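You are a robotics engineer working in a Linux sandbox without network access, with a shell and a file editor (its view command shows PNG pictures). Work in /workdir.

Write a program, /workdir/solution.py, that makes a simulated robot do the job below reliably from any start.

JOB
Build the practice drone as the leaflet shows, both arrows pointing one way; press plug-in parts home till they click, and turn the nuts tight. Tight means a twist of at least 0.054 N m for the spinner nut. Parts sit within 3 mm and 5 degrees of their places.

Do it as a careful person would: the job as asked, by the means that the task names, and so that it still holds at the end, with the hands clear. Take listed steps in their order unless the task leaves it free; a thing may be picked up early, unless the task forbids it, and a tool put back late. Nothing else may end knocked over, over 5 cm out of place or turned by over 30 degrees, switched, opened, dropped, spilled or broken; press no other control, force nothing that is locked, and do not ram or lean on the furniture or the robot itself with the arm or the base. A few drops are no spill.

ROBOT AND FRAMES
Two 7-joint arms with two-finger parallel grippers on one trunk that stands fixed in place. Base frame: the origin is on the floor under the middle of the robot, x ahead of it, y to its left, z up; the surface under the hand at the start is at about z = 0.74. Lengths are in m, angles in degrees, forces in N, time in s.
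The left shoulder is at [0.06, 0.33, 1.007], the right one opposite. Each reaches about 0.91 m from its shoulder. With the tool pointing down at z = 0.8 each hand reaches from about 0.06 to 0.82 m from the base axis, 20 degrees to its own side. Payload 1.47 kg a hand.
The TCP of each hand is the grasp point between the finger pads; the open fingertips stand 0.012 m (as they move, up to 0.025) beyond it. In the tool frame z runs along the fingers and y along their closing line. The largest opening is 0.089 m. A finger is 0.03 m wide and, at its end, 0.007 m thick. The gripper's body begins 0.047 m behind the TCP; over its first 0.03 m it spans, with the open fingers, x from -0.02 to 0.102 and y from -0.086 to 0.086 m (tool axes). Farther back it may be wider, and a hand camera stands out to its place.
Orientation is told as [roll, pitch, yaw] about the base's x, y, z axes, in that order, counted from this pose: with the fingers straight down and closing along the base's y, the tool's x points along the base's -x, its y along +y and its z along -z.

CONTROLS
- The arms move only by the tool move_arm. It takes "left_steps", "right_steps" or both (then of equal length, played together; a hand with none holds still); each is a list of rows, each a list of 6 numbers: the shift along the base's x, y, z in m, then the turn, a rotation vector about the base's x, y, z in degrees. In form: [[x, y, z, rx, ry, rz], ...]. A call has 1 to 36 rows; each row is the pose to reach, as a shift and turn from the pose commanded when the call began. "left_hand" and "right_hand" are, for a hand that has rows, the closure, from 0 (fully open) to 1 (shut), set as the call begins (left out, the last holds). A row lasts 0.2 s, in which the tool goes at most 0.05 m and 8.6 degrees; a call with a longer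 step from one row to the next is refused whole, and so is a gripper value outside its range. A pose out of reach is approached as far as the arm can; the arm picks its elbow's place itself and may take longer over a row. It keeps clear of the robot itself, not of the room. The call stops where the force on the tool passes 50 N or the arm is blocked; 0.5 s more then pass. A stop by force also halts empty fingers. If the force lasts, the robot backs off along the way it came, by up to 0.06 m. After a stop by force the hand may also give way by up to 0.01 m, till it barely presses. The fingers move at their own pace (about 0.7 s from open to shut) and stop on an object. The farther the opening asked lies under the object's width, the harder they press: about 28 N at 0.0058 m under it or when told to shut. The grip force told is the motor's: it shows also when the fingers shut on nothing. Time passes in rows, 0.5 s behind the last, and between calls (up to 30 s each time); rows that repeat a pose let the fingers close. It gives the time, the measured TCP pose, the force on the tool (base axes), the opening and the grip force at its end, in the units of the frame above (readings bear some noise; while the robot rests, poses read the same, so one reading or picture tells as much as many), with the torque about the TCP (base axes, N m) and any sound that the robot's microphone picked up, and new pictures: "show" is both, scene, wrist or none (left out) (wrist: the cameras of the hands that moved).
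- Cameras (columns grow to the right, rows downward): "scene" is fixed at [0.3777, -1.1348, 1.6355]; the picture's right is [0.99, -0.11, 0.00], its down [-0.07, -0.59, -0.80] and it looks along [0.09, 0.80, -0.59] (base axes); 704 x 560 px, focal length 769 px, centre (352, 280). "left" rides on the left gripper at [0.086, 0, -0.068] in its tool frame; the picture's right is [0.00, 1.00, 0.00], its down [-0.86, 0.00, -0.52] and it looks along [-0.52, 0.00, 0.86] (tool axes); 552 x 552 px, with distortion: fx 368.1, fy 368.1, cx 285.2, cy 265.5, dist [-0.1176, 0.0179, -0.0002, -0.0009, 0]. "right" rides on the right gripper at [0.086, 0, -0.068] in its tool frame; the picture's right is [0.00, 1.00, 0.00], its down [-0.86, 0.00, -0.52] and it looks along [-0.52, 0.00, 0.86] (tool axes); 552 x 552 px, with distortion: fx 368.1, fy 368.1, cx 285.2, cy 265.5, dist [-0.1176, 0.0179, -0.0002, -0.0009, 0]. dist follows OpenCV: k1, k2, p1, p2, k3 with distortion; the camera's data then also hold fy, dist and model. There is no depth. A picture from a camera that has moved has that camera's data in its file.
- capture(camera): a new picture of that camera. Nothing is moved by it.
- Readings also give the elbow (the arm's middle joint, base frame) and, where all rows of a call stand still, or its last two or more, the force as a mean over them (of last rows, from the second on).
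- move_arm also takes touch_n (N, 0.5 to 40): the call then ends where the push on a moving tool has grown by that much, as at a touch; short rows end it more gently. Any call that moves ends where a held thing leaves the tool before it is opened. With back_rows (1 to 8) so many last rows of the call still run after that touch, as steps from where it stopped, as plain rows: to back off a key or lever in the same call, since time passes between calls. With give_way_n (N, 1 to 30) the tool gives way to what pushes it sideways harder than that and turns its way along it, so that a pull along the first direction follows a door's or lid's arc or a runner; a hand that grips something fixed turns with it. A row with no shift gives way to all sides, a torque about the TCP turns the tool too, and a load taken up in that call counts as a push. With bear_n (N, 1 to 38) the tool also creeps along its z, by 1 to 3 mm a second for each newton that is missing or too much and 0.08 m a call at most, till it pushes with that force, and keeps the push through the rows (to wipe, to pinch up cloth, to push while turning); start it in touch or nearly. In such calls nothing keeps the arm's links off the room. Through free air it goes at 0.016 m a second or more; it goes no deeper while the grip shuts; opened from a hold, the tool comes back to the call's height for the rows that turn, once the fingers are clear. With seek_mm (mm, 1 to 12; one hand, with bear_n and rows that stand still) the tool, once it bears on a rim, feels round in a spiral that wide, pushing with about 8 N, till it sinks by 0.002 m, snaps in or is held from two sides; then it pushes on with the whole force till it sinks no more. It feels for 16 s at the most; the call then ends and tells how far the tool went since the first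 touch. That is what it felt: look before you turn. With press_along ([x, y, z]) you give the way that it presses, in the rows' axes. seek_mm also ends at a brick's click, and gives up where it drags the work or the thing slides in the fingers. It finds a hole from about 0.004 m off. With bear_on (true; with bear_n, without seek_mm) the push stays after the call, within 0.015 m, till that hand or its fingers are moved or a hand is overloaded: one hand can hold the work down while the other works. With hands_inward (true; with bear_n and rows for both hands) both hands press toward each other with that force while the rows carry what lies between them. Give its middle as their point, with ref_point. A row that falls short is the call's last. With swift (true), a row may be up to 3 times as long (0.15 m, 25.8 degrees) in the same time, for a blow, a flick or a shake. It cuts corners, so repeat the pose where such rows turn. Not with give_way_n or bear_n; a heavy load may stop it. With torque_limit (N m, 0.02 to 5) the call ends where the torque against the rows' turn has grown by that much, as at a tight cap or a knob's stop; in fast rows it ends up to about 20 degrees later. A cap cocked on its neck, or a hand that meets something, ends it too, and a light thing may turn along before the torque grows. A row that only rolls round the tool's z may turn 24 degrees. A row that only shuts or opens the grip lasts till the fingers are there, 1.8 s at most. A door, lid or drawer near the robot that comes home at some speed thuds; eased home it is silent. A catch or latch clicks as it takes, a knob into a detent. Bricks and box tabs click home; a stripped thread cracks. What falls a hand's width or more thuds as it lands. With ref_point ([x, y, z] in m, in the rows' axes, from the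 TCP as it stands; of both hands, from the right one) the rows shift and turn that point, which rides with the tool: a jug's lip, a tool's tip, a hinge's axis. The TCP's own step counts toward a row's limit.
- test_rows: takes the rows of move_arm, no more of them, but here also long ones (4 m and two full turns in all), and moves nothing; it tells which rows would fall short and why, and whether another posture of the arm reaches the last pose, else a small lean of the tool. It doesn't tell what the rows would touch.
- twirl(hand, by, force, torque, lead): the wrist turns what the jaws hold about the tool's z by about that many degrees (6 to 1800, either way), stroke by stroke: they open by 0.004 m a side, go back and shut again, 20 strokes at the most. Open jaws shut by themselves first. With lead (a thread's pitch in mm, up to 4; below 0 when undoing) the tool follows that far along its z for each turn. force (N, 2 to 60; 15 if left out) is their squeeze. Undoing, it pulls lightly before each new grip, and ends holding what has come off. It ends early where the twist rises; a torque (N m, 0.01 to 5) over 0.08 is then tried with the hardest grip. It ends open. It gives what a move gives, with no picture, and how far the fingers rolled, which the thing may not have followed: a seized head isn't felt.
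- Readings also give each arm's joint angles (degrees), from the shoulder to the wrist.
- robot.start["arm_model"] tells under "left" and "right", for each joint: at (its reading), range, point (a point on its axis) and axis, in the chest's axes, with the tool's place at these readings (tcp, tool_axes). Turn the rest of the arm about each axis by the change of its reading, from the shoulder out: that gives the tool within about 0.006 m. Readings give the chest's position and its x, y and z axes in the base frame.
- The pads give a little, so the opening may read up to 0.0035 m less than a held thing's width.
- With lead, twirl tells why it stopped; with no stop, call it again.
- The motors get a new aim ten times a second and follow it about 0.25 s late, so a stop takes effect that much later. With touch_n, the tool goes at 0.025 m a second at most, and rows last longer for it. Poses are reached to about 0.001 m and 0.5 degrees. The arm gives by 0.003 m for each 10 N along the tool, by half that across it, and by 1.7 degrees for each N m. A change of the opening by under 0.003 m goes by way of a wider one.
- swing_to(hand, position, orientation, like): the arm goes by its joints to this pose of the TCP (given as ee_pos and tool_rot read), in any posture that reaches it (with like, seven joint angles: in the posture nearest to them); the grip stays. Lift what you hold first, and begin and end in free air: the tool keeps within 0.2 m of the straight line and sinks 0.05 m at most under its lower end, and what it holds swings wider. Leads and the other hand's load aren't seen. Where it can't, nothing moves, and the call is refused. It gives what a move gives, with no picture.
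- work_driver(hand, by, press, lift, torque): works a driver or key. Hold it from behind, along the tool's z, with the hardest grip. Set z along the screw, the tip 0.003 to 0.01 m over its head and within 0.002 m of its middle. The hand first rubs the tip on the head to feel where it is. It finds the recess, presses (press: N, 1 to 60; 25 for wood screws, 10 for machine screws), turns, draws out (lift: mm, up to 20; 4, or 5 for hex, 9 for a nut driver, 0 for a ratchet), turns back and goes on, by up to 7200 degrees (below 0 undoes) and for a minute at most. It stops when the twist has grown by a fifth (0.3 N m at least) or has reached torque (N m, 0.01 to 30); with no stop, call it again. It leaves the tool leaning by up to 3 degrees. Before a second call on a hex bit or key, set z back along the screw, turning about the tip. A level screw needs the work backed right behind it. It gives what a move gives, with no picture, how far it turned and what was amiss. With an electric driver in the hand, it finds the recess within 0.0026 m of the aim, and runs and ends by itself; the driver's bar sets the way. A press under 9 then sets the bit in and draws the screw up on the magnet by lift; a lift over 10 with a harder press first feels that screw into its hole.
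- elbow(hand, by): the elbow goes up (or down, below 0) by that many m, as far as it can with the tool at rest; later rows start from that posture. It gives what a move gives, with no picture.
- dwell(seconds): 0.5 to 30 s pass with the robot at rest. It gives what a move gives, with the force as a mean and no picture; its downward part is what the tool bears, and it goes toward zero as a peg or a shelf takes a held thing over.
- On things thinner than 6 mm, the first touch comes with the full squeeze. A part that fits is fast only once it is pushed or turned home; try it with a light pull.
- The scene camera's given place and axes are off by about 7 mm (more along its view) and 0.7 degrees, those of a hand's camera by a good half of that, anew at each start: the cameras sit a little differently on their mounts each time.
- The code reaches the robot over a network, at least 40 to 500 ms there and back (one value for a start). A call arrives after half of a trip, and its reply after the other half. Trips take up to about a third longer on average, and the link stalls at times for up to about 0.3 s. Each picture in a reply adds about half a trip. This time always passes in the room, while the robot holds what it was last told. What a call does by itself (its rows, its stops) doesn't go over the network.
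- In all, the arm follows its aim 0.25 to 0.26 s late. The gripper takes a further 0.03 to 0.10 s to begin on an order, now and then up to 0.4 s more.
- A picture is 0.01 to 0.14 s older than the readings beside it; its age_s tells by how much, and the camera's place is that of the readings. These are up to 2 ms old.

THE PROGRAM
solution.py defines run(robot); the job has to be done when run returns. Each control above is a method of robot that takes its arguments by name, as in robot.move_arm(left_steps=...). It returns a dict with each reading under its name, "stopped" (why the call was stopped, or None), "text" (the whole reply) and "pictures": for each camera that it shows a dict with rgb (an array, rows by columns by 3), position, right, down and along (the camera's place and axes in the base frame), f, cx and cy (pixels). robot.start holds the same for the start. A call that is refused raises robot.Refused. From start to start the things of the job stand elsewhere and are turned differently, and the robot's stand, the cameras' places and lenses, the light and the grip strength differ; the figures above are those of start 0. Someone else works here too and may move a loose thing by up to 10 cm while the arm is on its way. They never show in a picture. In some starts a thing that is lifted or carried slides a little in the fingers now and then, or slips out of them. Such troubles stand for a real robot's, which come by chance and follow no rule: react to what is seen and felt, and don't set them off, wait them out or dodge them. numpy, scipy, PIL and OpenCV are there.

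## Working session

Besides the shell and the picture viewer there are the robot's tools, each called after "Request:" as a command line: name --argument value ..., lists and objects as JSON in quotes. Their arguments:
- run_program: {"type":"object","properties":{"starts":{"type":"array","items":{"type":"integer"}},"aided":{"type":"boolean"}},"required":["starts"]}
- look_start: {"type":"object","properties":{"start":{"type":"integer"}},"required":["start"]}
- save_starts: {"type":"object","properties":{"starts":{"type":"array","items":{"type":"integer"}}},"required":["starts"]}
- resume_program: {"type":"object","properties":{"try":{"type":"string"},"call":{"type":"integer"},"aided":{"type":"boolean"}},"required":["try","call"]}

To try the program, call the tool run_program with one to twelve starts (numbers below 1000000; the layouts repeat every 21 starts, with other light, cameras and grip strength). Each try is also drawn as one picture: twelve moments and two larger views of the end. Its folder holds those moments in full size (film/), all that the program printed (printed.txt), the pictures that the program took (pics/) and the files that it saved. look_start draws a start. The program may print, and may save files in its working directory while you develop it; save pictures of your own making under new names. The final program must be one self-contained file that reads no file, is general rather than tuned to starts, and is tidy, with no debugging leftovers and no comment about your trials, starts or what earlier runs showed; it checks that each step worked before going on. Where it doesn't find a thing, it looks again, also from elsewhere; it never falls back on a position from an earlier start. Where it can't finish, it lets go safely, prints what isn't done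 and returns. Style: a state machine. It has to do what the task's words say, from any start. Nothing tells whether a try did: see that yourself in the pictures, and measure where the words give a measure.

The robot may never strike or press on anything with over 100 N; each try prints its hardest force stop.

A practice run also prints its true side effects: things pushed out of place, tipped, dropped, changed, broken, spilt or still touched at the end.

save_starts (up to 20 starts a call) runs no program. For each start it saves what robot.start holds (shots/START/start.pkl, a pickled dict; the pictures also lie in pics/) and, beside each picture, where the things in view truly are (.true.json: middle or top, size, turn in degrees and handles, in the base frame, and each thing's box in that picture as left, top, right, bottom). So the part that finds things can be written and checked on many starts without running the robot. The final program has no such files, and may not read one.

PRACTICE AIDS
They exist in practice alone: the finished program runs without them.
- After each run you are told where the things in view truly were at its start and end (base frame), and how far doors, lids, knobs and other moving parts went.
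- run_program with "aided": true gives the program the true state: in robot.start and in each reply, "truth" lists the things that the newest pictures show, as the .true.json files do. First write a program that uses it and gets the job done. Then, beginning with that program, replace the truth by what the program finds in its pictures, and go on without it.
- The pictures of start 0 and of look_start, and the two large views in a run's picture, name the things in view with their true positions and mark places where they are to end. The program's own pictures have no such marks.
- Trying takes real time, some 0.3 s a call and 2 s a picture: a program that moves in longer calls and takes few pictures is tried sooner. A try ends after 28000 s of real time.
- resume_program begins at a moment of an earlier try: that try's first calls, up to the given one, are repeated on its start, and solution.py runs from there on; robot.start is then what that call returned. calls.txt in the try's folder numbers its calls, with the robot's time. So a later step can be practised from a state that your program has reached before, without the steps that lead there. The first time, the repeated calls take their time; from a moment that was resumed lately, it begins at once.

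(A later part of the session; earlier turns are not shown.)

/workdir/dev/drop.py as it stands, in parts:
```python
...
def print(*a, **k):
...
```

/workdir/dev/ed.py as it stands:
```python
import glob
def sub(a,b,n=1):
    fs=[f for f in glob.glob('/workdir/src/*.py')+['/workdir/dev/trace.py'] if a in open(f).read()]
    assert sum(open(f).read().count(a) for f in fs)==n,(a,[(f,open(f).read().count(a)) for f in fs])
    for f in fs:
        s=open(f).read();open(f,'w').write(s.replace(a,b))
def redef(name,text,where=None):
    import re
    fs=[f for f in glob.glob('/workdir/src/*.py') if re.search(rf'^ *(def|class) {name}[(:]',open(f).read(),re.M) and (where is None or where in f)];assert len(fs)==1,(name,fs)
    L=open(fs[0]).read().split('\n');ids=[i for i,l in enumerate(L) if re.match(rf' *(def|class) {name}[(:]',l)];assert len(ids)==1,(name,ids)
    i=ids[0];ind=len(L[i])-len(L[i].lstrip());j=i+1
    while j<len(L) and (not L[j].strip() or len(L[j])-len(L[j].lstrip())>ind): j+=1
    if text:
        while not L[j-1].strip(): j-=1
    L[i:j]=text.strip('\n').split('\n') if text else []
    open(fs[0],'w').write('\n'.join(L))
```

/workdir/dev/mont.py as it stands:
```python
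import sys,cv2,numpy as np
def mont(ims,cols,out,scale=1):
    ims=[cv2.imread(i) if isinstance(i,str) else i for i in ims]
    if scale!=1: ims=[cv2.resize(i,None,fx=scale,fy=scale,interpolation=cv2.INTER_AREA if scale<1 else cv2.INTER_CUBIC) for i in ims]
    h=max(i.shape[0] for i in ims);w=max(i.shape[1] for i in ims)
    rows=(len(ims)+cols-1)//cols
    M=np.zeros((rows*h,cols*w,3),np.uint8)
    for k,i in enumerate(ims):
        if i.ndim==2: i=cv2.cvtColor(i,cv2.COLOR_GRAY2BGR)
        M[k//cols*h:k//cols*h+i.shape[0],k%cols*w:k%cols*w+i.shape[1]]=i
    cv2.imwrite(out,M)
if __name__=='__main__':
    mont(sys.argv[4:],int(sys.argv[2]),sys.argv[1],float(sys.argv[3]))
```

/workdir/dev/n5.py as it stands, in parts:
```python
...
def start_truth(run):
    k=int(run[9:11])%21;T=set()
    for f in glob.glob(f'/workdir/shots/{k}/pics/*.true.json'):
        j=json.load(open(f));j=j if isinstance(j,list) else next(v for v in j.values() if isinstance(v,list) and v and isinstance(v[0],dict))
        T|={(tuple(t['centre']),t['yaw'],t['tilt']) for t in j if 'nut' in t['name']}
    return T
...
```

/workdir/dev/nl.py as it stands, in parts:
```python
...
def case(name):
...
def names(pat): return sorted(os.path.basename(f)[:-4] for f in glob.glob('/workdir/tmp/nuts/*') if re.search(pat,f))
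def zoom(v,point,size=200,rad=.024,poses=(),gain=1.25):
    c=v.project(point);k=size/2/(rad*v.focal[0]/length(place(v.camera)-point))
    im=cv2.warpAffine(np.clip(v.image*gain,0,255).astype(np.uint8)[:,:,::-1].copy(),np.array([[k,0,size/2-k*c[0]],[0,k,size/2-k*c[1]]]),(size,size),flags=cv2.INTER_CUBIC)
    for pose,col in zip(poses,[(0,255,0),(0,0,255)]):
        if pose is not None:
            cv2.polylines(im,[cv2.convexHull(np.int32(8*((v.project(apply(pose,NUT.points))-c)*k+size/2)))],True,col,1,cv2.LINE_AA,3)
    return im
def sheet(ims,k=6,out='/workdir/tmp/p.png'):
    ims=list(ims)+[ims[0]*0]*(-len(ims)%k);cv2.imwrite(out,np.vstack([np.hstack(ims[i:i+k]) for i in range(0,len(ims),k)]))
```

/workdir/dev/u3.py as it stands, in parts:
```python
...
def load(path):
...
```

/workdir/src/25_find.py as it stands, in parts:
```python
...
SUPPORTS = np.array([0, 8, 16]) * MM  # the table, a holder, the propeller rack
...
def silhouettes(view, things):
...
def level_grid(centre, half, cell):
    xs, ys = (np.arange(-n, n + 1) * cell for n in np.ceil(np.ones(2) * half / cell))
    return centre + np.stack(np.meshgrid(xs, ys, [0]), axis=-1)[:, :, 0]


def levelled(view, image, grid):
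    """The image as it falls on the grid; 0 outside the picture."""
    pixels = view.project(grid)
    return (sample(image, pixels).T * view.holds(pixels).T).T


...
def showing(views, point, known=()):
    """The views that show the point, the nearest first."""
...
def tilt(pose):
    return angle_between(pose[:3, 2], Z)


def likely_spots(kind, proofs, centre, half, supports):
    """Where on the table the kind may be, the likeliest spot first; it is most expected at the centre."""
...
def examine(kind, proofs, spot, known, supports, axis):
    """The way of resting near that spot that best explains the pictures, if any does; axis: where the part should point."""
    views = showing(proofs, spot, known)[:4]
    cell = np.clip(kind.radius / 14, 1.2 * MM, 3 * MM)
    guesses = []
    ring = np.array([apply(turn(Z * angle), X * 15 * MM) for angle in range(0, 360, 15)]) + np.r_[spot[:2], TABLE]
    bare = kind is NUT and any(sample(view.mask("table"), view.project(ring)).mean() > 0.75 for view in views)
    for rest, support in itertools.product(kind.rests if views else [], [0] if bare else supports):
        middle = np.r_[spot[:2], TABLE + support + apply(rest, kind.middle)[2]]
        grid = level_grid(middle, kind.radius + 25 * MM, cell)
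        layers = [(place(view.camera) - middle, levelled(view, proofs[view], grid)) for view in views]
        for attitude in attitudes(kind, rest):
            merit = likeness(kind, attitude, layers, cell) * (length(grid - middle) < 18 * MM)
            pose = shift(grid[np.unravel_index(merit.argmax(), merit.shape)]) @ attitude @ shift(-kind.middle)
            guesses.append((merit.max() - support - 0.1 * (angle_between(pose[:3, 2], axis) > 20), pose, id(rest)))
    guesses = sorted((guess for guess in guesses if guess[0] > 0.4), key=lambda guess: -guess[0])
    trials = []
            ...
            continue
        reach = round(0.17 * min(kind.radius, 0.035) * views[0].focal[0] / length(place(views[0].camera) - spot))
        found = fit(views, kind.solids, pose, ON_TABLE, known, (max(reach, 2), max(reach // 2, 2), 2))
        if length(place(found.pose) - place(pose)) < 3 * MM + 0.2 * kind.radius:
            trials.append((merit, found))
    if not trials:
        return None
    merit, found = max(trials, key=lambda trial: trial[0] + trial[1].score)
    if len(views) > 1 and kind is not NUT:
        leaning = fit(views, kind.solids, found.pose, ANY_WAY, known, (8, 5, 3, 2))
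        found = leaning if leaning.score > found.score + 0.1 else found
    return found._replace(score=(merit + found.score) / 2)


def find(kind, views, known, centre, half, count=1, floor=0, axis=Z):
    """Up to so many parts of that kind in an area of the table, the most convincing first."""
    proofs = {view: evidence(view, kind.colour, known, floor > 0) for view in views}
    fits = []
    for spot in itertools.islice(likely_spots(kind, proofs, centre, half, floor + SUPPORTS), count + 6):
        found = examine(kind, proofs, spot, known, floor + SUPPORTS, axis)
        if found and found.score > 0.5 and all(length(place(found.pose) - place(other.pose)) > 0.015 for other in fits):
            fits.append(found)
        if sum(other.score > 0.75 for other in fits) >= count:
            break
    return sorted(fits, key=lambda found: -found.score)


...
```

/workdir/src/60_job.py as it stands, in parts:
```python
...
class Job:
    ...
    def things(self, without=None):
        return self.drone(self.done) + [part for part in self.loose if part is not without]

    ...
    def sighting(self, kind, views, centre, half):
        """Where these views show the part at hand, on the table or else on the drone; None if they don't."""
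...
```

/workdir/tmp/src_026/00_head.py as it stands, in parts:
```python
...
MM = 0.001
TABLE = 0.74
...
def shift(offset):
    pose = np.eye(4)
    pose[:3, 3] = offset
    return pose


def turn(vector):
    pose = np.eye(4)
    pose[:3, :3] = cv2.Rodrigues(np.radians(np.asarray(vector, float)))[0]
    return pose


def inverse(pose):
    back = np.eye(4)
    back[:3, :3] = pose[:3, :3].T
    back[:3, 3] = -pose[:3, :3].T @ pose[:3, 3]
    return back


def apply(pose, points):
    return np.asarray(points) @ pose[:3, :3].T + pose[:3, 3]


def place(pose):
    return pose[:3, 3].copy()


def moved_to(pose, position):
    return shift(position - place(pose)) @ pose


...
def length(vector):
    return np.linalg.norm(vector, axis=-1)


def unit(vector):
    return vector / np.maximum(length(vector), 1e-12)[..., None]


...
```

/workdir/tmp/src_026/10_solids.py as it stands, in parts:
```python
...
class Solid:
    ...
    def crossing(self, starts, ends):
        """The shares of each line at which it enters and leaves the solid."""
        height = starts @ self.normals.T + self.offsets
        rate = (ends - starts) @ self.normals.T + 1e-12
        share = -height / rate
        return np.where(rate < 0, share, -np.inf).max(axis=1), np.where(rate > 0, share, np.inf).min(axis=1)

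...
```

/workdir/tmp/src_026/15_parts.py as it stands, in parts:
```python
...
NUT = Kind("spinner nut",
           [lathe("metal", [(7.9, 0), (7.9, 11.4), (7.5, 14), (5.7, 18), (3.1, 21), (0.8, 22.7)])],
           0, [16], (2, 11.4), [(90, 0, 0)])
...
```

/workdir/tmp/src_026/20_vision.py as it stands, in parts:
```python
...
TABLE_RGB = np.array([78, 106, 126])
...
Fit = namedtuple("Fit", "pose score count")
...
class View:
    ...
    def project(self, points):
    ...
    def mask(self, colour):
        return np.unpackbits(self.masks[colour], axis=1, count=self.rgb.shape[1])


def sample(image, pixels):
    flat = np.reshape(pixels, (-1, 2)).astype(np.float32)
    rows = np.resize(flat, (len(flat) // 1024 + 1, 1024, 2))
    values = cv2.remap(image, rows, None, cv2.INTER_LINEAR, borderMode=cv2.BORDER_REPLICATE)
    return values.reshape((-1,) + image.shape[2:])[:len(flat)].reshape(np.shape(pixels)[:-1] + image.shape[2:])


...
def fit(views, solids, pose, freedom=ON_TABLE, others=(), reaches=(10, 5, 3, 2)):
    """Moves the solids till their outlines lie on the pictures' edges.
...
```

```bash
cd /workdir; cat src/20_vision.py; grep -n "NUT" src/15_parts.py; grep -n "shun" -n src/*.py
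```

```text
# ---------------------------------------------------------------- pictures

MOUNT = shift([0.0865, 0, -0.068]) @ turn(Z * 90) @ turn(X * -31.15)
TABLE_RGB = np.array([78, 106, 126])
HUES = {  # hue, its tolerance, least saturation
    "red": (0, 10, 0.42), "orange": (21, 10, 0.5), "yellow": (48, 13, 0.45), "green": (135, 28, 0.3),
    "teal": (181, 11, 0.45), "blue": (224, 11, 0.5), "purple": (268, 22, 0.3),
}

Seen = namedtuple("Seen", "solids pose")
Edges = namedtuple("Edges", "view points normals pixels found")
Fit = namedtuple("Fit", "pose score count")


def table_pixels(rgb):
    rgb = rgb[::4, ::4].reshape(-1, 3) + 1.0
    blue, green = np.log(rgb[:, 2] / rgb[:, 0]), np.log(rgb[:, 1] / rgb[:, 0])
    return rgb[(blue > 0.25) & (blue < 0.95) & (green > 0.45 * blue) & (green < 0.85 * blue) & (rgb[:, 2] > 50)]


class Lens:
    """What is learnt about one hand camera: its error of mounting and its colour cast."""

    def __init__(self):
        self.error = np.zeros(7)  # shift in mm, turn in degrees, zoom in per cent
        self.gain = np.ones(3)

    def balance(self, views):
        """Sets the gain so that the blue table has the same colour in every camera."""
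        self.gain = TABLE_RGB / np.median(np.concatenate([table_pixels(view.rgb[:330]) for view in views]), axis=0)


class View:
    """A picture from a hand camera, with the tool's pose at that moment."""

    def __init__(self, picture, lens, opening):
        self.rgb, self.lens, self.opening = picture["rgb"], lens, opening
        self.focal = np.array([picture["f"], picture.get("fy", picture["f"])])
        self.centre = np.array([picture["cx"], picture["cy"]])
        self.distortion = np.array(picture.get("dist", np.zeros(5)), float)
        self.given = shift(picture["position"])
        self.given[:3, :3] = Rotation.from_matrix(np.c_[picture["right"], picture["down"], picture["along"]]).as_matrix()
        self.tool = self.given @ inverse(MOUNT)

    @property
    def camera(self):
        return self.given @ shift(self.lens.error[:3] * MM) @ turn(self.lens.error[3:6])

    @property
    def gripper(self):
        return Seen(fingers(round(self.opening / MM), 0.7), self.tool)

    def project(self, points):
        local = apply(inverse(self.camera), points)
        depth = np.maximum(local[..., 2], 1e-3)
        a, b = local[..., 0] / depth, local[..., 1] / depth
        k1, k2, p1, p2 = self.distortion[:4]
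        r = a * a + b * b
        bent = 1 + k1 * r + k2 * r * r
        flat = np.stack([a * bent + 2 * p1 * a * b + p2 * (r + 2 * a * a),
                         b * bent + p1 * (r + 2 * b * b) + 2 * p2 * a * b], axis=-1)
        return flat * self.focal * (1 + self.lens.error[6] / 100) + self.centre

    def rays(self, pixels):
        flat = (np.reshape(pixels, (-1, 1, 2)) - self.centre) / (self.focal * (1 + self.lens.error[6] / 100))
        flat = cv2.undistortPoints(flat, np.eye(3), self.distortion)[:, 0]
        return unit(np.c_[flat, np.ones(len(flat))]) @ self.camera[:3, :3].T

    def holds(self, pixels, border=4):
        return ((pixels > border) & (pixels < np.array(self.rgb.shape[1::-1]) - 1 - border)).all(axis=-1)

    def developed(self):
        """The picture, smoothed and brought to the usual colours and brightness."""
        rgb = self.rgb * self.lens.gain
        table = table_pixels(rgb)
        if len(table) > 1000:
            rgb *= np.clip(TABLE_RGB[2] / np.percentile(table[:, 2], 60), 0.7, 1.5)
        return np.uint16(64 * cv2.GaussianBlur(rgb.astype(np.float32), (0, 0), 0.7))

    @property
    def image(self):
        return self.developed * np.float32(1 / 64)

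    @property
    def clear(self):
        """1 where the picture is not covered by the gripper itself."""
        clear = np.ones(self.rgb.shape[:2], np.uint8)
        for solid in fingers(round(self.opening / MM), 2):
            pixels = np.clip(self.project(apply(self.tool, solid.points)), -3000, 3000)
            cv2.fillConvexPoly(clear, cv2.convexHull(pixels.astype(np.int32)), 0)
        clear[-45:] = 0
        return clear

    def masks(self):
        hue, saturation, value = cv2.split(cv2.cvtColor(self.image / 255, cv2.COLOR_RGB2HSV))
        masks = {name: (abs(wrap(hue - middle)) < spread) & (saturation > least) & (value > 0.14)
                 for name, (middle, spread, least) in HUES.items()}
        masks["table"] = (abs(hue - 205) < 13) & (saturation > 0.24) & (saturation < 0.54) & (value > 0.24)
        masks["black"] = (value < 0.17) | ((value < 0.42) & (saturation < 0.24))
        masks["grey"] = (value > 0.22) & (saturation < 0.24)
        masks["white"] = (value > 0.48) & (saturation < 0.22)
        masks["metal"] = saturation < 0.28
        return {name: np.packbits(mask, axis=1) for name, mask in masks.items()}

    def mask(self, colour):
        return np.unpackbits(self.masks[colour], axis=1, count=self.rgb.shape[1])


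def sample(image, pixels):
    flat = np.reshape(pixels, (-1, 2)).astype(np.float32)
    rows = np.resize(flat, (len(flat) // 1024 + 1, 1024, 2))
    values = cv2.remap(image, rows, None, cv2.INTER_LINEAR, borderMode=cv2.BORDER_REPLICATE)
    return values.reshape((-1,) + image.shape[2:])[:len(flat)].reshape(np.shape(pixels)[:-1] + image.shape[2:])


def hidden(view, points, things):
    covered = np.zeros(len(points), bool)
    for thing in things:
        back = inverse(thing.pose)
        eye, local = apply(back, place(view.camera)), apply(back, points)
        for solid in thing.solids:
            covered |= solid.hides(eye, local)
    return covered


def outline(view, solids, pose, others, spacing=4):
    """Visible points on the outlines of the solids, with their normals in the picture and colours."""
    points, normals, colours = [], [], []
    for solid in solids:
        pixels = np.clip(view.project(apply(pose, solid.points)), -900, 1400)
        ring = cv2.convexHull(pixels.astype(np.float32), returnPoints=False)[:, 0]
        ends = np.roll(ring, -1)
        sides = length(pixels[ends] - pixels[ring]) + 1e-6
        count = max(8, int(sides.sum() / spacing))
        run = np.interp((np.arange(count) + 0.5) / count * sides.sum(), np.r_[0, np.cumsum(sides)], np.arange(len(ring) + 1))
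        first, second = ring[run.astype(int)], ends[run.astype(int)]
        points.append(solid.points[first] + (solid.points[second] - solid.points[first]) * (run % 1)[:, None])
        normals.append(unit(pixels[second] - pixels[first])[:, ::-1] * [1, -1])
        colours += [solid.colour] * count
    points, normals, colours = np.concatenate(points), np.concatenate(normals), np.array(colours)
    pixels = view.project(apply(pose, points))
    keep = view.holds(pixels)
    keep[keep] = ~hidden(view, apply(pose, points[keep]), [Seen(solids, pose), view.gripper, *others])
    if keep.any():
        eye = apply(inverse(pose), place(view.camera))
        past = eye + view.rays(pixels[keep] + 1.5 * normals[keep]) @ pose[:3, :3]
        alike = np.zeros(len(past), bool)
        for solid in solids:
            alike |= solid.hides(eye, past) & (colours[keep] == solid.colour)
        keep[keep] = ~alike
    return points[keep], normals[keep], colours[keep]


def match_edges(view, solids, pose, reach, others=()):
    """Looks along each normal, up to reach pixels, for the edge where that colour ends."""
    points, normals, colours = outline(view, solids, pose, others)
    steps = np.arange(-reach - 4, reach + 5)
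    start = view.project(apply(pose, points))
    lines = start[:, None] + normals[:, None] * steps[:, None]
    profile = sample(view.developed, lines) / 64
    slope = length(profile[:, 4:-2] - profile[:, 2:-4])
    inside = np.zeros(lines.shape[:2])
    for colour in set(colours):
        inside[colours == colour] = sample(view.mask(colour), lines[colours == colour])
    before, after = (inside[:, 1:-7] + inside[:, 2:-6]) / 2, (inside[:, 6:-2] + inside[:, 7:-1]) / 2
    left, middle, right = slope[:, :-2], slope[:, 1:-1], slope[:, 2:]
    merit = np.sqrt(middle) * (0.25 + before * (1.5 - after)) * np.exp(-0.7 * (steps[4:-4] / reach) ** 2)
    merit *= (middle >= left) & (middle > right) & (middle > 7)
    best = np.arange(len(points)), merit.argmax(axis=1)
    bend = np.minimum(left[best] - 2 * middle[best] + right[best], -1e-3)
    offset = steps[4:-4][best[1]] + np.clip((left[best] - right[best]) / (2 * bend), -0.5, 0.5)
    return Edges(view, points, normals, start + normals * offset[:, None], merit[best] > 0)


def misses(edges, pose):
    """How many pixels each found edge lies off the outline at this pose."""
    away = edges.view.project(apply(pose, edges.points)) - edges.pixels
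    return (away * edges.normals).sum(axis=1)[edges.found]


ON_TABLE = np.diag([20 * MM, 20 * MM, 0, 0, 0, 30])[[0, 1, 5]]
UPRIGHT = np.diag([20 * MM, 20 * MM, 8 * MM, 0, 0, 30])[[0, 1, 2, 5]]
ANY_WAY = np.diag([20 * MM, 20 * MM, 8 * MM, 10, 10, 30])


def fit(views, solids, pose, freedom=ON_TABLE, others=(), reaches=(10, 5, 3, 2)):
    """Moves the solids till their outlines lie on the pictures' edges.

    Each row of freedom is a step that they may take, at about its expected size.
    The score is the share of the visible outline that ends on an edge.
    """
    amounts = np.zeros(len(freedom))
    for reach in reaches:
        matches = [match_edges(view, solids, nudged(pose, amounts @ freedom), reach, others) for view in views]

        def errors(trial):
            moved = nudged(pose, trial @ freedom)
            return np.concatenate([misses(edges, moved) for edges in matches] + [trial])

        amounts = least_squares(errors, amounts, loss="cauchy", f_scale=reach / 4, max_nfev=8).x
    pose = nudged(pose, amounts @ freedom)
    count = sum(len(edges.points) for edges in matches)
    hits = sum((abs(misses(edges, pose)) < 1.1).sum() for edges in matches)
    return Fit(pose, hits / max(count, 1), count)


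63:    solids = [*MOTORS[colour].solids, lifted(PROPELLERS[colour].solids[0], 29.5), lifted(NUT.solids[0], 38.5)]
103:NUT = Kind("spinner nut",
110:THREADED = (NUT, *ROTORS.values())
120:           *[Step(NUT, shift((SOCKETS[c] + Z * 69.5) * MM), c) for c in MOTORS]]
src/40_arm.py:82:        self.shunned = []  # destinations at which something went wrong
src/40_arm.py:122:        for pose in self.shunned:
src/60_job.py:552:            arm.shunned.clear()
src/60_job.py:563:        arm.shunned.append(arm.destination)
```

```bash
cd /workdir; grep -h "Trying again" runs/027_*/printed.txt runs/025_*/printed.txt | sort | uniq -c | sort -rn | head -30; sed -n 1,60p src/15_parts.py; sed -n 100,110p src/15_parts.py; sed -n 110,128p src/40_arm.py
```

```text
     11 Trying again: the canopy is not in sight
      6 Trying again: it found no way there; nothing moved
      5 Trying again: the spinner nut is not where it was
      4 Trying again: the spinner nut has moved
      4 Trying again: the canopy has moved
      4 Trying again: the blue motor has moved
      3 Trying again: the frame is not where it was
      2 Trying again: the nut has left its shaft
      2 Trying again: the antenna mast has moved
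      2 Trying again: stopped in row 9 (right hand): the held thing left the tool; the commanded pose is now the measured one
      1 Trying again: the yellow motor has moved
      1 Trying again: the orange propeller did not go home
      1 Trying again: the canopy is not in its place
      1 Trying again: the blue motor is not in sight
      1 Trying again: the blue motor has slipped out
      1 Trying again: stopped in row 5 (left hand): the held thing left the tool; the commanded pose is now the measured one
      1 Trying again: stopped in row 3 (right hand): the held thing left the tool; the commanded pose is now the measured one
      1 Trying again: stopped in row 15 (left hand): the held thing left the tool; the commanded pose is now the measured one
      1 Trying again: stopped in row 12 (right hand): the held thing left the tool; the commanded pose is now the measured one
      1 Trying again: stopped in row 1 (left hand): the held thing left the tool; the commanded pose is now the measured one
# ---------------------------------------------------------------- the kit
# Sizes are in millimetres. Every part stands on z = 0; the frame's nose points along +y.

class Kind:
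    """A sort of part: its looks, how it can come to rest and where it is gripped.

    period: the turn about its axis after which it is the same (0 if it is round).
    widths: its width across y and, if it may be gripped so too, across x.
    band: the heights between which the pads may hold it.
    """

    def __init__(self, name, solids, period, widths, band, tumbles):
        self.name, self.solids, self.period = name, solids, period
        self.colour = solids[0].colour
        self.widths, self.band = np.array(widths) * MM, np.array(band) * MM
        self.points = corners(solids)
        self.middle = Z * (solids[0].points[:, 2].min() + solids[0].points[:, 2].max()) / 2
        self.radius = length(self.points - self.middle).max()
        self.area = ConvexHull(self.points[:, :2]).volume
        self.rests = [self.set_on(turn(tumble), 0) for tumble in [(0, 0, 0), *tumbles]]

    def bottom(self, pose):
        return apply(pose, self.points)[:, 2].min()

    def set_on(self, pose, level):
        return raised(pose, level - self.bottom(pose))


class Part:
    """A part, and where it is thought to be."""

    def __init__(self, kind, pose):
        self.kind, self.solids, self.pose = kind, kind.solids, pose
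        self.axis = Z  # where it pointed when it was last set down

    @property
    def middle(self):
        return apply(self.pose, self.kind.middle)


def arrow(colour, tail, neck, tip, shaft, head, z):
    return [slab(colour, [(0, tip), (head, neck)], z, z + 0.2), slab(colour, [(shaft, tail), (shaft, neck)], z, z + 0.2)]


def motor(colour):
    solids = [lathe(colour, [(14, 8), (14, 28), (12.3, 29.5)]),
              lathe("metal", [(9.5, 0), (9.5, 8)], sides=6),
              lathe("metal", [(2.4, 29), (2.4, 45.4), (1.5, 46.4)], sides=12)]
    solids += [spun(lathe("black", [(1.5, 29.5), (1.5, 29.7)], (9.6, 0), 10), 60 * k) for k in range(6)]
    return Kind(f"{colour} motor", solids, 60, [28], (11, 28), [(90, 0, 0), (54, 0, 0)])


def propeller(colour, pitch):
    chords = [(8, 2.6), (20, 6.1), (32, 8.6), (45, 9.1), (60, 8.1), (75, 5.8), (85, 1.8)]
    blade = Solid(colour, [(x, i * y, 4.6 + i * y * pitch + z) for x, y in chords for i in (-1, 1) for z in (-0.4, 0.4)])
    solids = [lathe(colour, [(7.9, 0), (7.9, 8.9)]), blade, spun(blade, 180),
              lathe("metal", [(3, 8.9), (3, 9.1)], sides=12)]
    return Kind(f"{colour} propeller", solids, 180, [16], (1.5, 9), [])


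            [lathe("black", [(19, 49), (19, 57.5), (15.3, 60.9)]), lathe("black", [(6.4, 10.9), (6.4, 49)], sides=12),
             lathe("metal", [(3.9, 0), (3.9, 10.9)], sides=12), lathe("grey", [(11, 60.9), (11, 61.2)])],
            0, [38], (46, 57.5), [(72, 0, 0), (62, 0, 0), (180, 0, 0)])
NUT = Kind("spinner nut",
           [lathe("metal", [(7.9, 0), (7.9, 11.4), (7.5, 14), (5.7, 18), (3.1, 21), (0.8, 22.7)])],
           0, [16], (2, 11.4), [(90, 0, 0)])
MOTORS = {colour: motor(colour) for colour in ARM_ANGLES}
BLACK_PROPELLER, ORANGE_PROPELLER = propeller("black", -0.28), propeller("orange", 0.28)
PROPELLERS = {"red": BLACK_PROPELLER, "blue": BLACK_PROPELLER, "green": ORANGE_PROPELLER, "yellow": ORANGE_PROPELLER}
ROTORS = {colour: rotor(colour) for colour in ARM_ANGLES}
THREADED = (NUT, *ROTORS.values())
    def strain(self, poses):
        """How awkward each pose is; infinite if it is out of reach."""
        poses = np.reshape(poses, (-1, 4, 4))
        strain = np.full(len(poses), np.inf)
        hopeful = self.stretch(poses) < 0.74
        if hopeful.any():
            joints, reached = self.kinematics.solve(poses[hopeful])
            roll = abs(joints[:, 6])
            awkward = 0.02 * roll + 0.3 * np.maximum(roll - 120, 0) + 0.2 * np.maximum(60 - joints[:, 3], 0)
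            across = -self.side * self.kinematics.sense * joints[:, 0]
            awkward += np.clip(30 - joints[:, 5], 0, 30) + np.maximum(across - 65, 0)
            strain[hopeful] = np.where(reached, awkward + 0.1 * abs(joints[:, 4]), np.inf)
        for pose in self.shunned:
            alike = (poses[:, :3, :3] * pose[:3, :3]).sum(axis=(1, 2)) > 1 + 2 * np.cos(np.radians(22))
            strain += 6 * (alike & (length((poses - pose)[:, :2, 3]) < 0.04))
        return strain

    def call(self, control, **arguments):
        try:
```

```bash
cd /workdir/dev; time python n7.py "mix=.3" "mix=.5" "mix=.5,lum=15" 2>&1 | tail -20
```

```text
mix=.3
  up 19 bad 0 err 1.1 margin [1.4  1.79] gain [0.1  0.28 0.34] rel [0.23 0.7  0.84] in [0.2  0.27 0.68] out [0.03 0.04 0.25]
  ho 20 bad 1 err 0.7 margin [0.65 1.65] gain [0.06 0.11 0.17] rel [0.25 0.46 0.66] in [0.15 0.28 0.47] out [0.03 0.07 0.15]
  ly 15 bad 1 err 0.5 margin [1.02 1.19] gain [0.16 0.69 0.74] rel [0.51 0.9  0.95] in [0.26 0.34 0.4 ] out [0.05 0.07 0.17]
  ph 9 gain [-0.67 -0.27  0.1 ] rel [-1.07 -0.68  0.21] in [0.27 0.9  2.98] out [0.09 0.18 1.02]
mix=.5
  up 19 bad 0 err 1.1 margin [1.29 1.6 ] gain [0.13 0.34 0.41] rel [0.26 0.71 0.84] in [0.2  0.27 0.69] out [0.04 0.06 0.29]
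  ho 20 bad 0 err 0.7 margin [1.05 1.32] gain [0.07 0.16 0.23] rel [0.25 0.54 0.68] in [0.15 0.29 0.47] out [0.04 0.11 0.18]
  ly 15 bad 1 err 0.5 margin [1.   1.19] gain [0.22 0.76 0.82] rel [0.61 0.91 0.95] in [0.26 0.34 0.4 ] out [0.07 0.1  0.21]
  ph 9 gain [-0.72 -0.24  0.1 ] rel [-1.08 -0.57  0.2 ] in [0.28 1.04 3.01] out [0.11 0.32 1.13]
mix=.5,lum=15
  up 19 bad 0 err 1.1 margin [1.31 1.63] gain [0.15 0.37 0.43] rel [0.27 0.7  0.82] in [0.25 0.33 0.78] out [0.05 0.07 0.36]
  ho 20 bad 0 err 0.7 margin [1.05 1.37] gain [0.05 0.2  0.27] rel [0.13 0.54 0.62] in [0.2  0.37 0.58] out [0.06 0.14 0.21]
  ly 15 bad 0 err 0.5 margin [1.08 1.2 ] gain [0.27 0.8  0.86] rel [0.56 0.87 0.91] in [0.35 0.45 0.52] out [0.07 0.11 0.24]
  ph 9 gain [-0.75 -0.32  0.02] rel [-1.09 -0.6   0.19] in [0.32 1.23 3.03] out [0.15 0.34 1.21]
real	1m51.117s
user	2m52.183s
sys	0m0.228s
```

```bash
cd /workdir; cp -r src tmp/src_027; cat > src/27_nut.py <<'EOF'
# ---------------------------------------------------------------- telling nuts
# A polished nut has no colour of its own, so it is compared with a picture of what it would mirror.

TONES = np.float32([[0, 0.065, 0], [-0.167, 0, 0.167], [-0.16, 0.4, -0.24]]).T  # from RGB to brightness and two tints
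COMPASS = np.array([apply(turn(Z * angle), X) for angle in range(0, 360, 10)])


def nut_picture(attitude, eye, grid, around):
    """A nut amid ground of the colours around. For each cell: three tones, the nut's share, and the light on the ground."""
    solid, pose = NUT.solids[0], attitude @ shift(-NUT.middle)
    back, bottom, rays = inverse(pose), NUT.bottom(pose), unit(grid.reshape(-1, 3) - eye)
    enter, leave = solid.crossing(apply(back, eye), apply(back, eye + rays))
    hit, picture = enter < leave, np.zeros((len(rays), 5), np.float32)
    on_ground = eye + rays * (bottom - eye[2]) / rays[:, 2:]
    picture[:, 3] = hit
    picture[:, 4] = ~hit * np.maximum(1 - (10 * MM / length(on_ground - apply(pose, Z * 9 * MM))) ** 3, 0.62)
    rays, points = rays[hit], eye + rays[hit] * enter[hit, None]
    heights = apply(back, points) @ solid.normals.T + solid.offsets
    normals = unit(np.exp(heights / (0.2 * MM)) @ solid.normals) @ pose[:3, :3].T
    mirrored = rays - 2 * (rays * normals).sum(axis=1, keepdims=True) * normals
    sky, weights = (1 + mirrored[:, 2:]) / 2, np.exp(3 * mirrored @ COMPASS.T)
    ground = weights @ around / weights.sum(axis=1, keepdims=True)
    colours = 8 + sky * [179, 183, 182] + 0.37 * sky * (1 - sky) * TABLE_RGB + 0.65 * (1 - sky) ** 2 * ground
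    picture[hit, :3] = colours * (1 - 0.7 * np.exp((bottom - points[:, 2:]) / (6 * MM))) @ TONES
    return picture.reshape(*grid.shape[:2], 5)


def ground_layers(view, grid, around, known):
    """For each cell: its tones, those of the ground most like it, the same in its shade, and whether it is in sight."""
    tones = (sample(view.image, view.project(grid)) + 1) @ TONES
    grounds = around[around[:, 0].argsort()[[3, 18, 32]]] @ TONES
    shaded = np.clip(tones @ grounds.T / length(grounds) ** 2, 0.6, 1.1)[..., None] * grounds
    choice = length(shaded - tones[:, :, None]).argmin(axis=2)
    shaded = np.take_along_axis(shaded, choice[..., None, None], 2)[:, :, 0]
    return np.dstack([tones, grounds[choice], shaded, levelled(view, np.float32(view.clear > silhouettes(view, known)), grid)])


def match_nut(views, middle, turns, known, cell, reach):
    """Of these turns and the shifts within reach, the one that gains most on bare ground: that gain, and the fit."""
    window, grid = level_grid(np.zeros(3), 17 * MM, cell), level_grid(middle, 17 * MM + reach, cell)
    within, count = length(window) < 17 * MM, len(grid) - len(window) + 1
    gains, possible = np.zeros((2, len(turns), count, count))

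    def unlike(first, second):
        return (in_sight * np.log1p(((first - second) ** 2).sum(axis=2, keepdims=True) / 3)).mean(axis=(2, 3)) / len(views)

    for view in views:
        eye, around = place(view.camera) - middle, sample(view.image, view.project(middle + 27 * MM * COMPASS)) / 0.95 + 1
        layers = np.lib.stride_tricks.sliding_window_view(ground_layers(view, grid, around, known), within.shape, (0, 1))
        tones, ground, shaded, in_sight = np.split(layers[..., within], [3, 6, 9], axis=2)
        bare, blur = (shaded + 0.85 * ground) / 2, 1.3 * length(eye) / view.focal[0] / cell
        gains += unlike(tones, bare)
        for i, attitude in enumerate(turns):
            nut = cv2.GaussianBlur(nut_picture(attitude, eye, window, around), (0, 0), blur)[within].T
            expected = nut[:3] + ((1 - nut[3]) * shaded + nut[4] * ground) / 2
            gains[i] -= unlike(tones, expected)
            possible[i] += unlike(expected, bare)
    i, row, column = best = np.unravel_index(gains.argmax(), gains.shape)
    pose = shift(grid[row + len(window) // 2, column + len(window) // 2]) @ turns[i] @ shift(-NUT.middle)
    return gains[best], Fit(pose, 0.5 + 0.5 * gains[best] / max(possible[best], 0.25), within.sum())


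def examine_nut(views, spot, known, supports):
    """The way that a nut near that spot would rest, by the pictures that show the spot; None if none does."""
    views, rough, fine = showing(views, spot, known)[:3], [], []
    for rest, support in itertools.product(NUT.rests if views else [], supports):
        turns = [turn(Z * yaw) @ moved_to(rest, 0) for yaw in range(0, 360, 30 if tilt(rest) > 1 else 360)]
        middle = np.r_[spot[:2], TABLE + support + apply(rest, NUT.middle)[2]]
        rough.append(match_nut(views, middle, turns, known, 1.5 * MM, 9 * MM))
    for _, (pose, _, _) in sorted(rough, key=lambda trial: -trial[0])[:2]:
        lying = tilt(pose) > 1
        for reverse in range(1 + lying):
            turns = [turn(Z * (180 * reverse + yaw)) @ moved_to(pose, 0) for yaw in (range(-18, 19, 6) if lying else [0])]
            fine.append(match_nut(views, apply(pose, NUT.middle - Z * 3 * MM * reverse), turns, known, 0.75 * MM, 3 * MM))
    return max(fine, key=lambda trial: trial[0])[1] if fine else None


EOF
cd dev; python - <<'EOF'
from ed import *
sub('''    ring = np.array([apply(turn(Z * angle), X * 15 * MM) for angle in range(0, 360, 15)]) + np.r_[spot[:2], TABLE]
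    bare = kind is NUT and any(sample(view.mask("table"), view.project(ring)).mean() > 0.75 for view in views)
    for rest, support in itertools.product(kind.rests if views else [], [0] if bare else supports):
''','''    for rest, support in itertools.product(kind.rests if views else [], supports):
''')
sub("if len(views) > 1 and kind is not NUT:","if len(views) > 1:")
sub('''    fits = []
    for spot in itertools.islice(likely_spots(kind, proofs, centre, half, floor + SUPPORTS), count + 6):
        found = examine(kind, proofs, spot, known, floor + SUPPORTS, axis)
''','''    supports, fits = floor + SUPPORTS, []
    for spot in itertools.islice(likely_spots(kind, proofs, centre, half, supports), count + 6):
        found = examine_nut(views, spot, known, supports) if kind is NUT else examine(kind, proofs, spot, known, supports, axis)
''')
EOF
cat u1.py; grep -n "\.count\b" ../src/*.py | grep -v cleared
```

```text
from lib import *
def stream(run):
    f=open(f'/workdir/runs/{run}/views.pkl','rb')
    while True:
        try: yield pickle.load(f)
        except EOFError: return
if __name__=='__main__':
    run=sys.argv[1];lo,hi=int(sys.argv[2]),int(sys.argv[3]);pat=sys.argv[4]
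    for d in stream(run):
        if lo<=d['n']<=hi:
            t=d['truth']
            items=t if isinstance(t,list) else t
            print(d['n'],[x for x in items if re.search(pat,str(x))][:6] if isinstance(t,list) else str(t)[:600])
```

```bash
cd /workdir/dev; cat lib.py | head -20; cat > n9.py <<'EOF'
from n5 import *
import time
mode=sys.argv[1];part=int(sys.argv[2]);parts=int(sys.argv[3])
LY={'027_start48_0496':(.7250,-.1415),'027_start48_0520':(.7355,-.2472),'027_start48_0548':(.7245,-.2528),'027_start48_0828':(.8022,-.4703),'027_start48_0947':(.5707,-.2751),'027_start48_0990':(.4098,-.1924)}
mid=lambda p:apply(p,NUT.middle)
if mode=='survey':
    for n in names('survey')[part::parts]:
        job,views,tr=case(n);T=[np.array(t[0]) for t in start_truth(n)];t0=time.time()
        known=[p for p in job.things() if p.kind is not NUT]
        F=find(NUT,views,known,*job.ground.area,4)
        print(n[:11],len(T),f'{time.time()-t0:.0f}s',' '.join(f'{f.score:.2f}/{min(length(mid(f.pose)-t) for t in T)/MM:.0f}' for f in F),flush=True)
if mode=='inspect':
    S=pickle.load(open('../tmp/nutset.pkl','rb'));R=[]
    for k,(n,pose,t,spots,aided) in list(enumerate(S))[part::parts]:
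        if n[:16] in LY: t=((*LY[n[:16]],.748),0,90)
        if t and pose is not None and t[2]<20 and t[0][2]<.755 and (k//parts)%5: continue
        job,views,tr=case(n);t0=time.time();p=job.sighting(NUT,views,job.part.middle,.054)
        e=None if p is None or not t else (mid(p)-t[0])/MM
        if e is not None: R.append(e)
        if e is None and (t or (p is None)!=(pose is None) or p is not None and length(mid(p)-mid(pose))>2.5*MM) or e is not None and length(e)>2:
            print(n[:16],'truth',t and (np.round(t[0],3),t[2]),'old',pose is not None and (mid(pose).round(3),round(tilt(pose))),'new',p is not None and (mid(p).round(3),round(tilt(p))),f'{time.time()-t0:.0f}s',flush=True)
    print(len(R),np.median(R,axis=0).round(2),np.median(length(np.array(R))))
if mode=='search':
    for n in names('search')[part::parts]:
        job,views,tr=case(n);t0=time.time();p=job.sighting(NUT,views,*job.ground.area)
        kn=[q.middle for q in job.things(job.part) if q.kind is NUT]
        T=[t for t in tr if all(length(np.array(t[0])-k)>.008 for k in kn)]
        print(n[:16],len(views),'truth',[(*np.round(t[0],3),t[2]) for t in T][:2] if tr else '?','new',p is not None and (*mid(p).round(3),round(tilt(p))),f'{time.time()-t0:.0f}s',flush=True)
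EOF
export OMP_NUM_THREADS=1 OPENBLAS_NUM_THREADS=1; (python n9.py survey 0 2 > ../tmp/a0.txt 2>&1 & python n9.py survey 1 2 > ../tmp/a1.txt 2>&1; wait); cat ../tmp/a0.txt ../tmp/a1.txt | sort | tail -45
```

```text
import glob,os,sys,pickle,time,types
sys.path.insert(0,'/workdir/dev')
exec(''.join(open(f).read() for f in sorted(glob.glob('/workdir/src/*.py'))))
from mont import mont
np.set_printoptions(suppress=True,linewidth=220)
def old(files,lenses):
    out=[]
    for f in files:
        d=pickle.load(open(f,'rb'));p=d['pic'];r=d['read']
        h=d.get('hand') or ('left' if np.linalg.norm(p['position']-r['left_ee_pos'])<0.13 else 'right')
        v=View(p,lenses[h],r[h+'_grip_width']);v.hand=h;v.name=f;v.truth=r.get('truth');out.append(v)
    return out
def draw(v,solids,pose,others=(),size=380,reach=3,pad=15):
    e=match_edges(v,solids,pose,reach,others);uv=v.project(apply(pose,e.points))
    al=np.clip(v.project(apply(pose,corners(solids))),0,552)
    c=(al.min(0)+al.max(0))/2;r=(al.max(0)-al.min(0)).max()/2+pad;k=size/2/r
    im=cv2.warpAffine(np.clip(v.rgb*v.lens.gain*1.2,0,255).astype(np.uint8)[:,:,::-1].copy(),np.array([[k,0,size/2-k*c[0]],[0,k,size/2-k*c[1]]]),(size,size),flags=cv2.INTER_CUBIC)
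    m=np.full(len(uv),9.);m[e.found]=abs(misses(e,pose))
    for q,mm in zip(uv,m): cv2.circle(im,tuple(int(x) for x in np.round(((q-c)*k+size/2))),1,(0,255,0) if mm<1.1 else (0,0,255),-1)
    return im
023_start25 4 6s 0.87/0 0.83/1 0.82/1 0.76/1
023_start26 4 10s 0.90/2 0.89/2 0.81/2 0.76/456 0.64/1 0.59/431
023_start27 4 6s 0.89/1 0.87/1 0.87/1 0.83/1
023_start31 4 8s 0.92/1 0.91/0 0.87/2 0.71/1
023_start34 4 5s 0.92/1 0.91/0 0.88/1 0.87/1
023_start35 4 7s 0.94/0 0.89/1 0.89/1 0.83/1
023_start39 4 5s 0.89/2 0.87/1 0.87/1 0.75/2
023_start40 4 7s 0.86/0 0.79/0 0.71/1 0.71/1
024_start21 4 7s 0.84/0 0.81/1 0.75/2 0.66/1
024_start22 4 6s 0.88/1 0.87/1 0.86/1 0.66/1
024_start24 4 6s 0.90/0 0.89/0 0.81/1 0.80/1
024_start28 4 7s 0.88/1 0.81/1 0.79/1 0.55/1
024_start29 4 7s 0.86/0 0.80/0 0.80/1 0.71/1
024_start32 4 9s 0.90/1 0.83/1 0.83/1 0.75/1 0.64/143 0.56/163
024_start33 4 6s 0.82/1 0.82/0 0.80/1
024_start41 4 6s 0.86/1 0.83/1 0.80/2 0.80/1
025_start42 4 7s 0.84/1 0.81/0 0.76/1 0.67/0
025_start43 4 6s 0.86/0 0.84/1 0.82/1 0.67/1
025_start44 4 7s 0.89/1 0.86/2 0.82/1 0.80/2
025_start51 4 7s 0.90/1 0.82/1 0.81/1 0.80/1
025_start53 4 6s 0.87/1 0.83/0 0.80/1 0.78/1
025_start57 4 9s 0.86/0 0.85/0 0.76/1 0.75/1 0.69/85 0.57/96
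025_start58 4 7s 0.86/1 0.84/1 0.75/1 0.64/1
025_start59 4 6s 0.84/1 0.82/1 0.81/2 0.71/1
026_start21 4 7s 0.83/0 0.78/1 0.76/2 0.65/1 0.56/61
026_start22 4 6s 0.89/1 0.88/1 0.85/1 0.68/1
026_start24 4 6s 0.90/1 0.86/1 0.85/1 0.81/1
026_start28 4 8s 0.89/1 0.80/2 0.79/1 0.55/0
026_start29 4 7s 0.87/1 0.82/1 0.79/0 0.71/0
026_start33 4 6s 0.81/1 0.81/1 0.80/0
026_start41 4 7s 0.85/2 0.81/2 0.81/1 0.80/1
026_start53 4 7s 0.89/1 0.82/1 0.80/1 0.76/1
027_start45 4 8s 0.87/1 0.85/1 0.85/1 0.84/1
027_start46 4 7s 0.88/1 0.85/0 0.80/1 0.78/1
027_start47 4 9s 0.87/1 0.86/1 0.81/1 0.69/2
027_start48 4 7s 0.86/1 0.85/2 0.84/1 0.84/1
027_start49 4 8s 0.87/0 0.83/2 0.81/2 0.59/1
027_start50 4 8s 0.86/1 0.85/0 0.81/2 0.73/0
027_start52 4 7s 0.90/1 0.89/1 0.79/1 0.76/1
027_start54 4 6s 0.81/1 0.79/1 0.77/0
```

```bash
cd /workdir/dev; cat > n10.py <<'EOF'
from n5 import *
mid=lambda p:apply(p,NUT.middle);ims=[]
for n in sys.argv[1:]:
    job,views,tr=case(names(n+'.*survey')[0]);T=[np.array(t[0]) for t in start_truth(n)]
    known=[p for p in job.things() if p.kind is not NUT]
    F=find(NUT,views,known,*job.ground.area,4)
    P=[mid(f.pose) for f in F if min(length(mid(f.pose)-t) for t in T)>.01]+[t for t in T if not any(length(mid(f.pose)-t)<.01 and f.score>.66 for f in F)]
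    for p in P:
        f=examine_nut(views,p,known,SUPPORTS);V=showing(views,p,known)[:3]
        print(n,p.round(3),round(f.score,2),[round(length(place(v.camera)-p),2) for v in V],round(tilt(f.pose)),((mid(f.pose)-p)/MM).round())
        r=[zoom(v,p,130,.035,[f.pose]) for v in V];ims+=r+[r[0]*0]*(3-len(r))
sheet(ims,6)
EOF
python n10.py 023_start26 024_start28 024_start33 024_start32 025_start57 026_start21
```

```text
023_start26 [0.608 0.395 0.764] 0.54 [np.float64(0.35), np.float64(0.36), np.float64(0.37)] 90 [-12.  -8.   0.]
023_start26 [0.63  0.355 0.756] 0.69 [np.float64(0.35), np.float64(0.36), np.float64(0.36)] 90 [-1.  9.  0.]
023_start26 [ 0.478 -0.193  0.759] 0.65 [np.float64(0.33), np.float64(0.35), np.float64(0.42)] 0 [0. 2. 0.]
024_start28 [ 0.516 -0.252  0.759] 0.53 [np.float64(0.33), np.float64(0.34), np.float64(0.39)] 0 [0. 1. 0.]
024_start33 [ 0.351 -0.07   0.751] 0.75 [np.float64(0.3), np.float64(0.32), np.float64(0.33)] 0 [-1.  1.  0.]
024_start32 [ 0.501 -0.241  0.748] 0.61 [np.float64(0.33), np.float64(0.34), np.float64(0.38)] 90 [12. 10.  0.]Traceback (most recent call last):
  File "/workdir/dev/n10.py", line 10, in <module>
    print(n,p.round(3),round(f.score,2),[round(length(place(v.camera)-p),2) for v in V],round(tilt(f.pose)),((mid(f.pose)-p)/MM).round())
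                             ^^^^^^^
AttributeError: 'NoneType' object has no attribute 'score'
```

View /workdir/tmp/p.png

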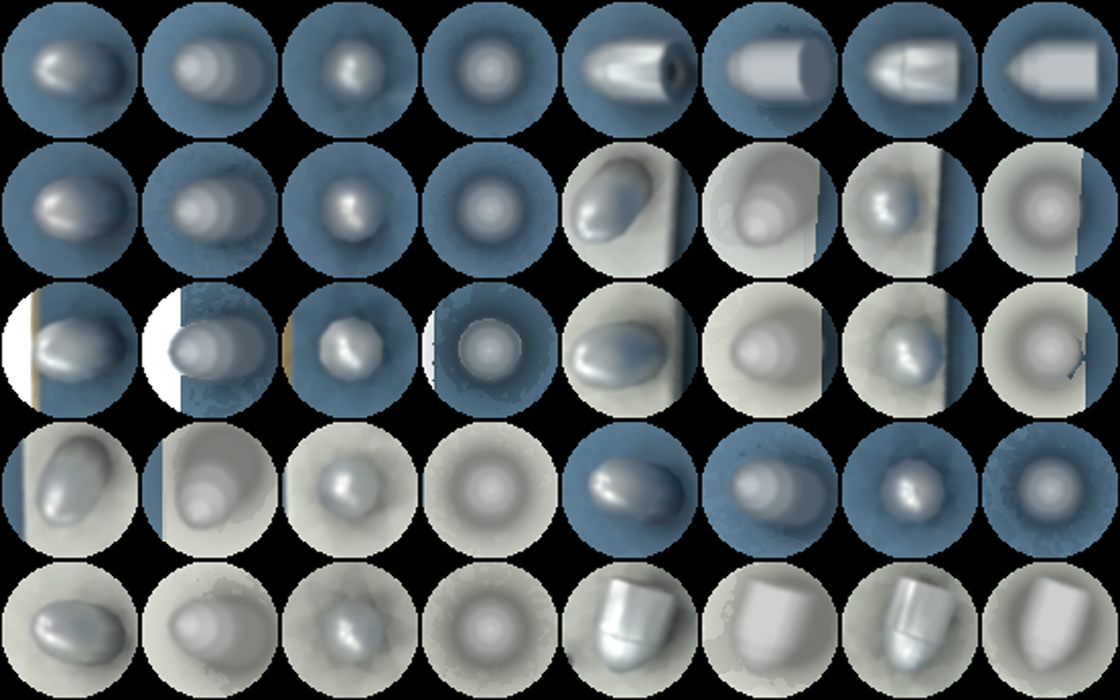

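```bash
cd /workdir/dev; cat > n10.py <<'EOF'
from n5 import *
mid=lambda p:apply(p,NUT.middle);ims=[]
for n in sys.argv[1:]:
    job,views,tr=case(names(n+'.*survey')[0]);T=[np.array(t[0]) for t in start_truth(n)]
    known=[p for p in job.things() if p.kind is not NUT]
    F=find(NUT,views,known,*job.ground.area,4)
    P=[f for f in F if min(length(mid(f.pose)-t) for t in T)>.01]+[examine_nut(views,t,known,SUPPORTS) for t in T if not any(length(mid(f.pose)-t)<.01 and f.score>.66 for f in F)]
    for f in P:
        p=mid(f.pose);V=showing(views,p)[:3]
        print(n,p.round(3),round(f.score,2),round(tilt(f.pose)),len(showing(views,p,known)))
        r=[zoom(v,p,150,.035,[f.pose]) for v in V];ims+=r+[r[0]*0]*(3-len(r))
sheet(ims,6)
EOF
python n10.py 023_start26 024_start28 024_start33 024_start32 025_start57 026_start21
```

```text
023_start26 [0.608 0.395 0.764] 0.76 90 11
023_start26 [0.63  0.355 0.756] 0.59 90 11
023_start26 [ 0.478 -0.192  0.759] 0.65 0 6
024_start28 [ 0.516 -0.251  0.759] 0.53 0 8
024_start33 [ 0.35  -0.069  0.751] 0.75 0 9
024_start32 [ 0.501 -0.241  0.748] 0.64 90 5
024_start32 [ 0.506 -0.209  0.756] 0.56 90 0
025_start57 [ 0.479 -0.186  0.756] 0.69 90 0
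025_start57 [ 0.47  -0.21   0.756] 0.57 90 0
026_start21 [ 0.416 -0.301  0.756] 0.56 90 3
026_start21 [ 0.475 -0.283  0.759] 0.67 0 8
```

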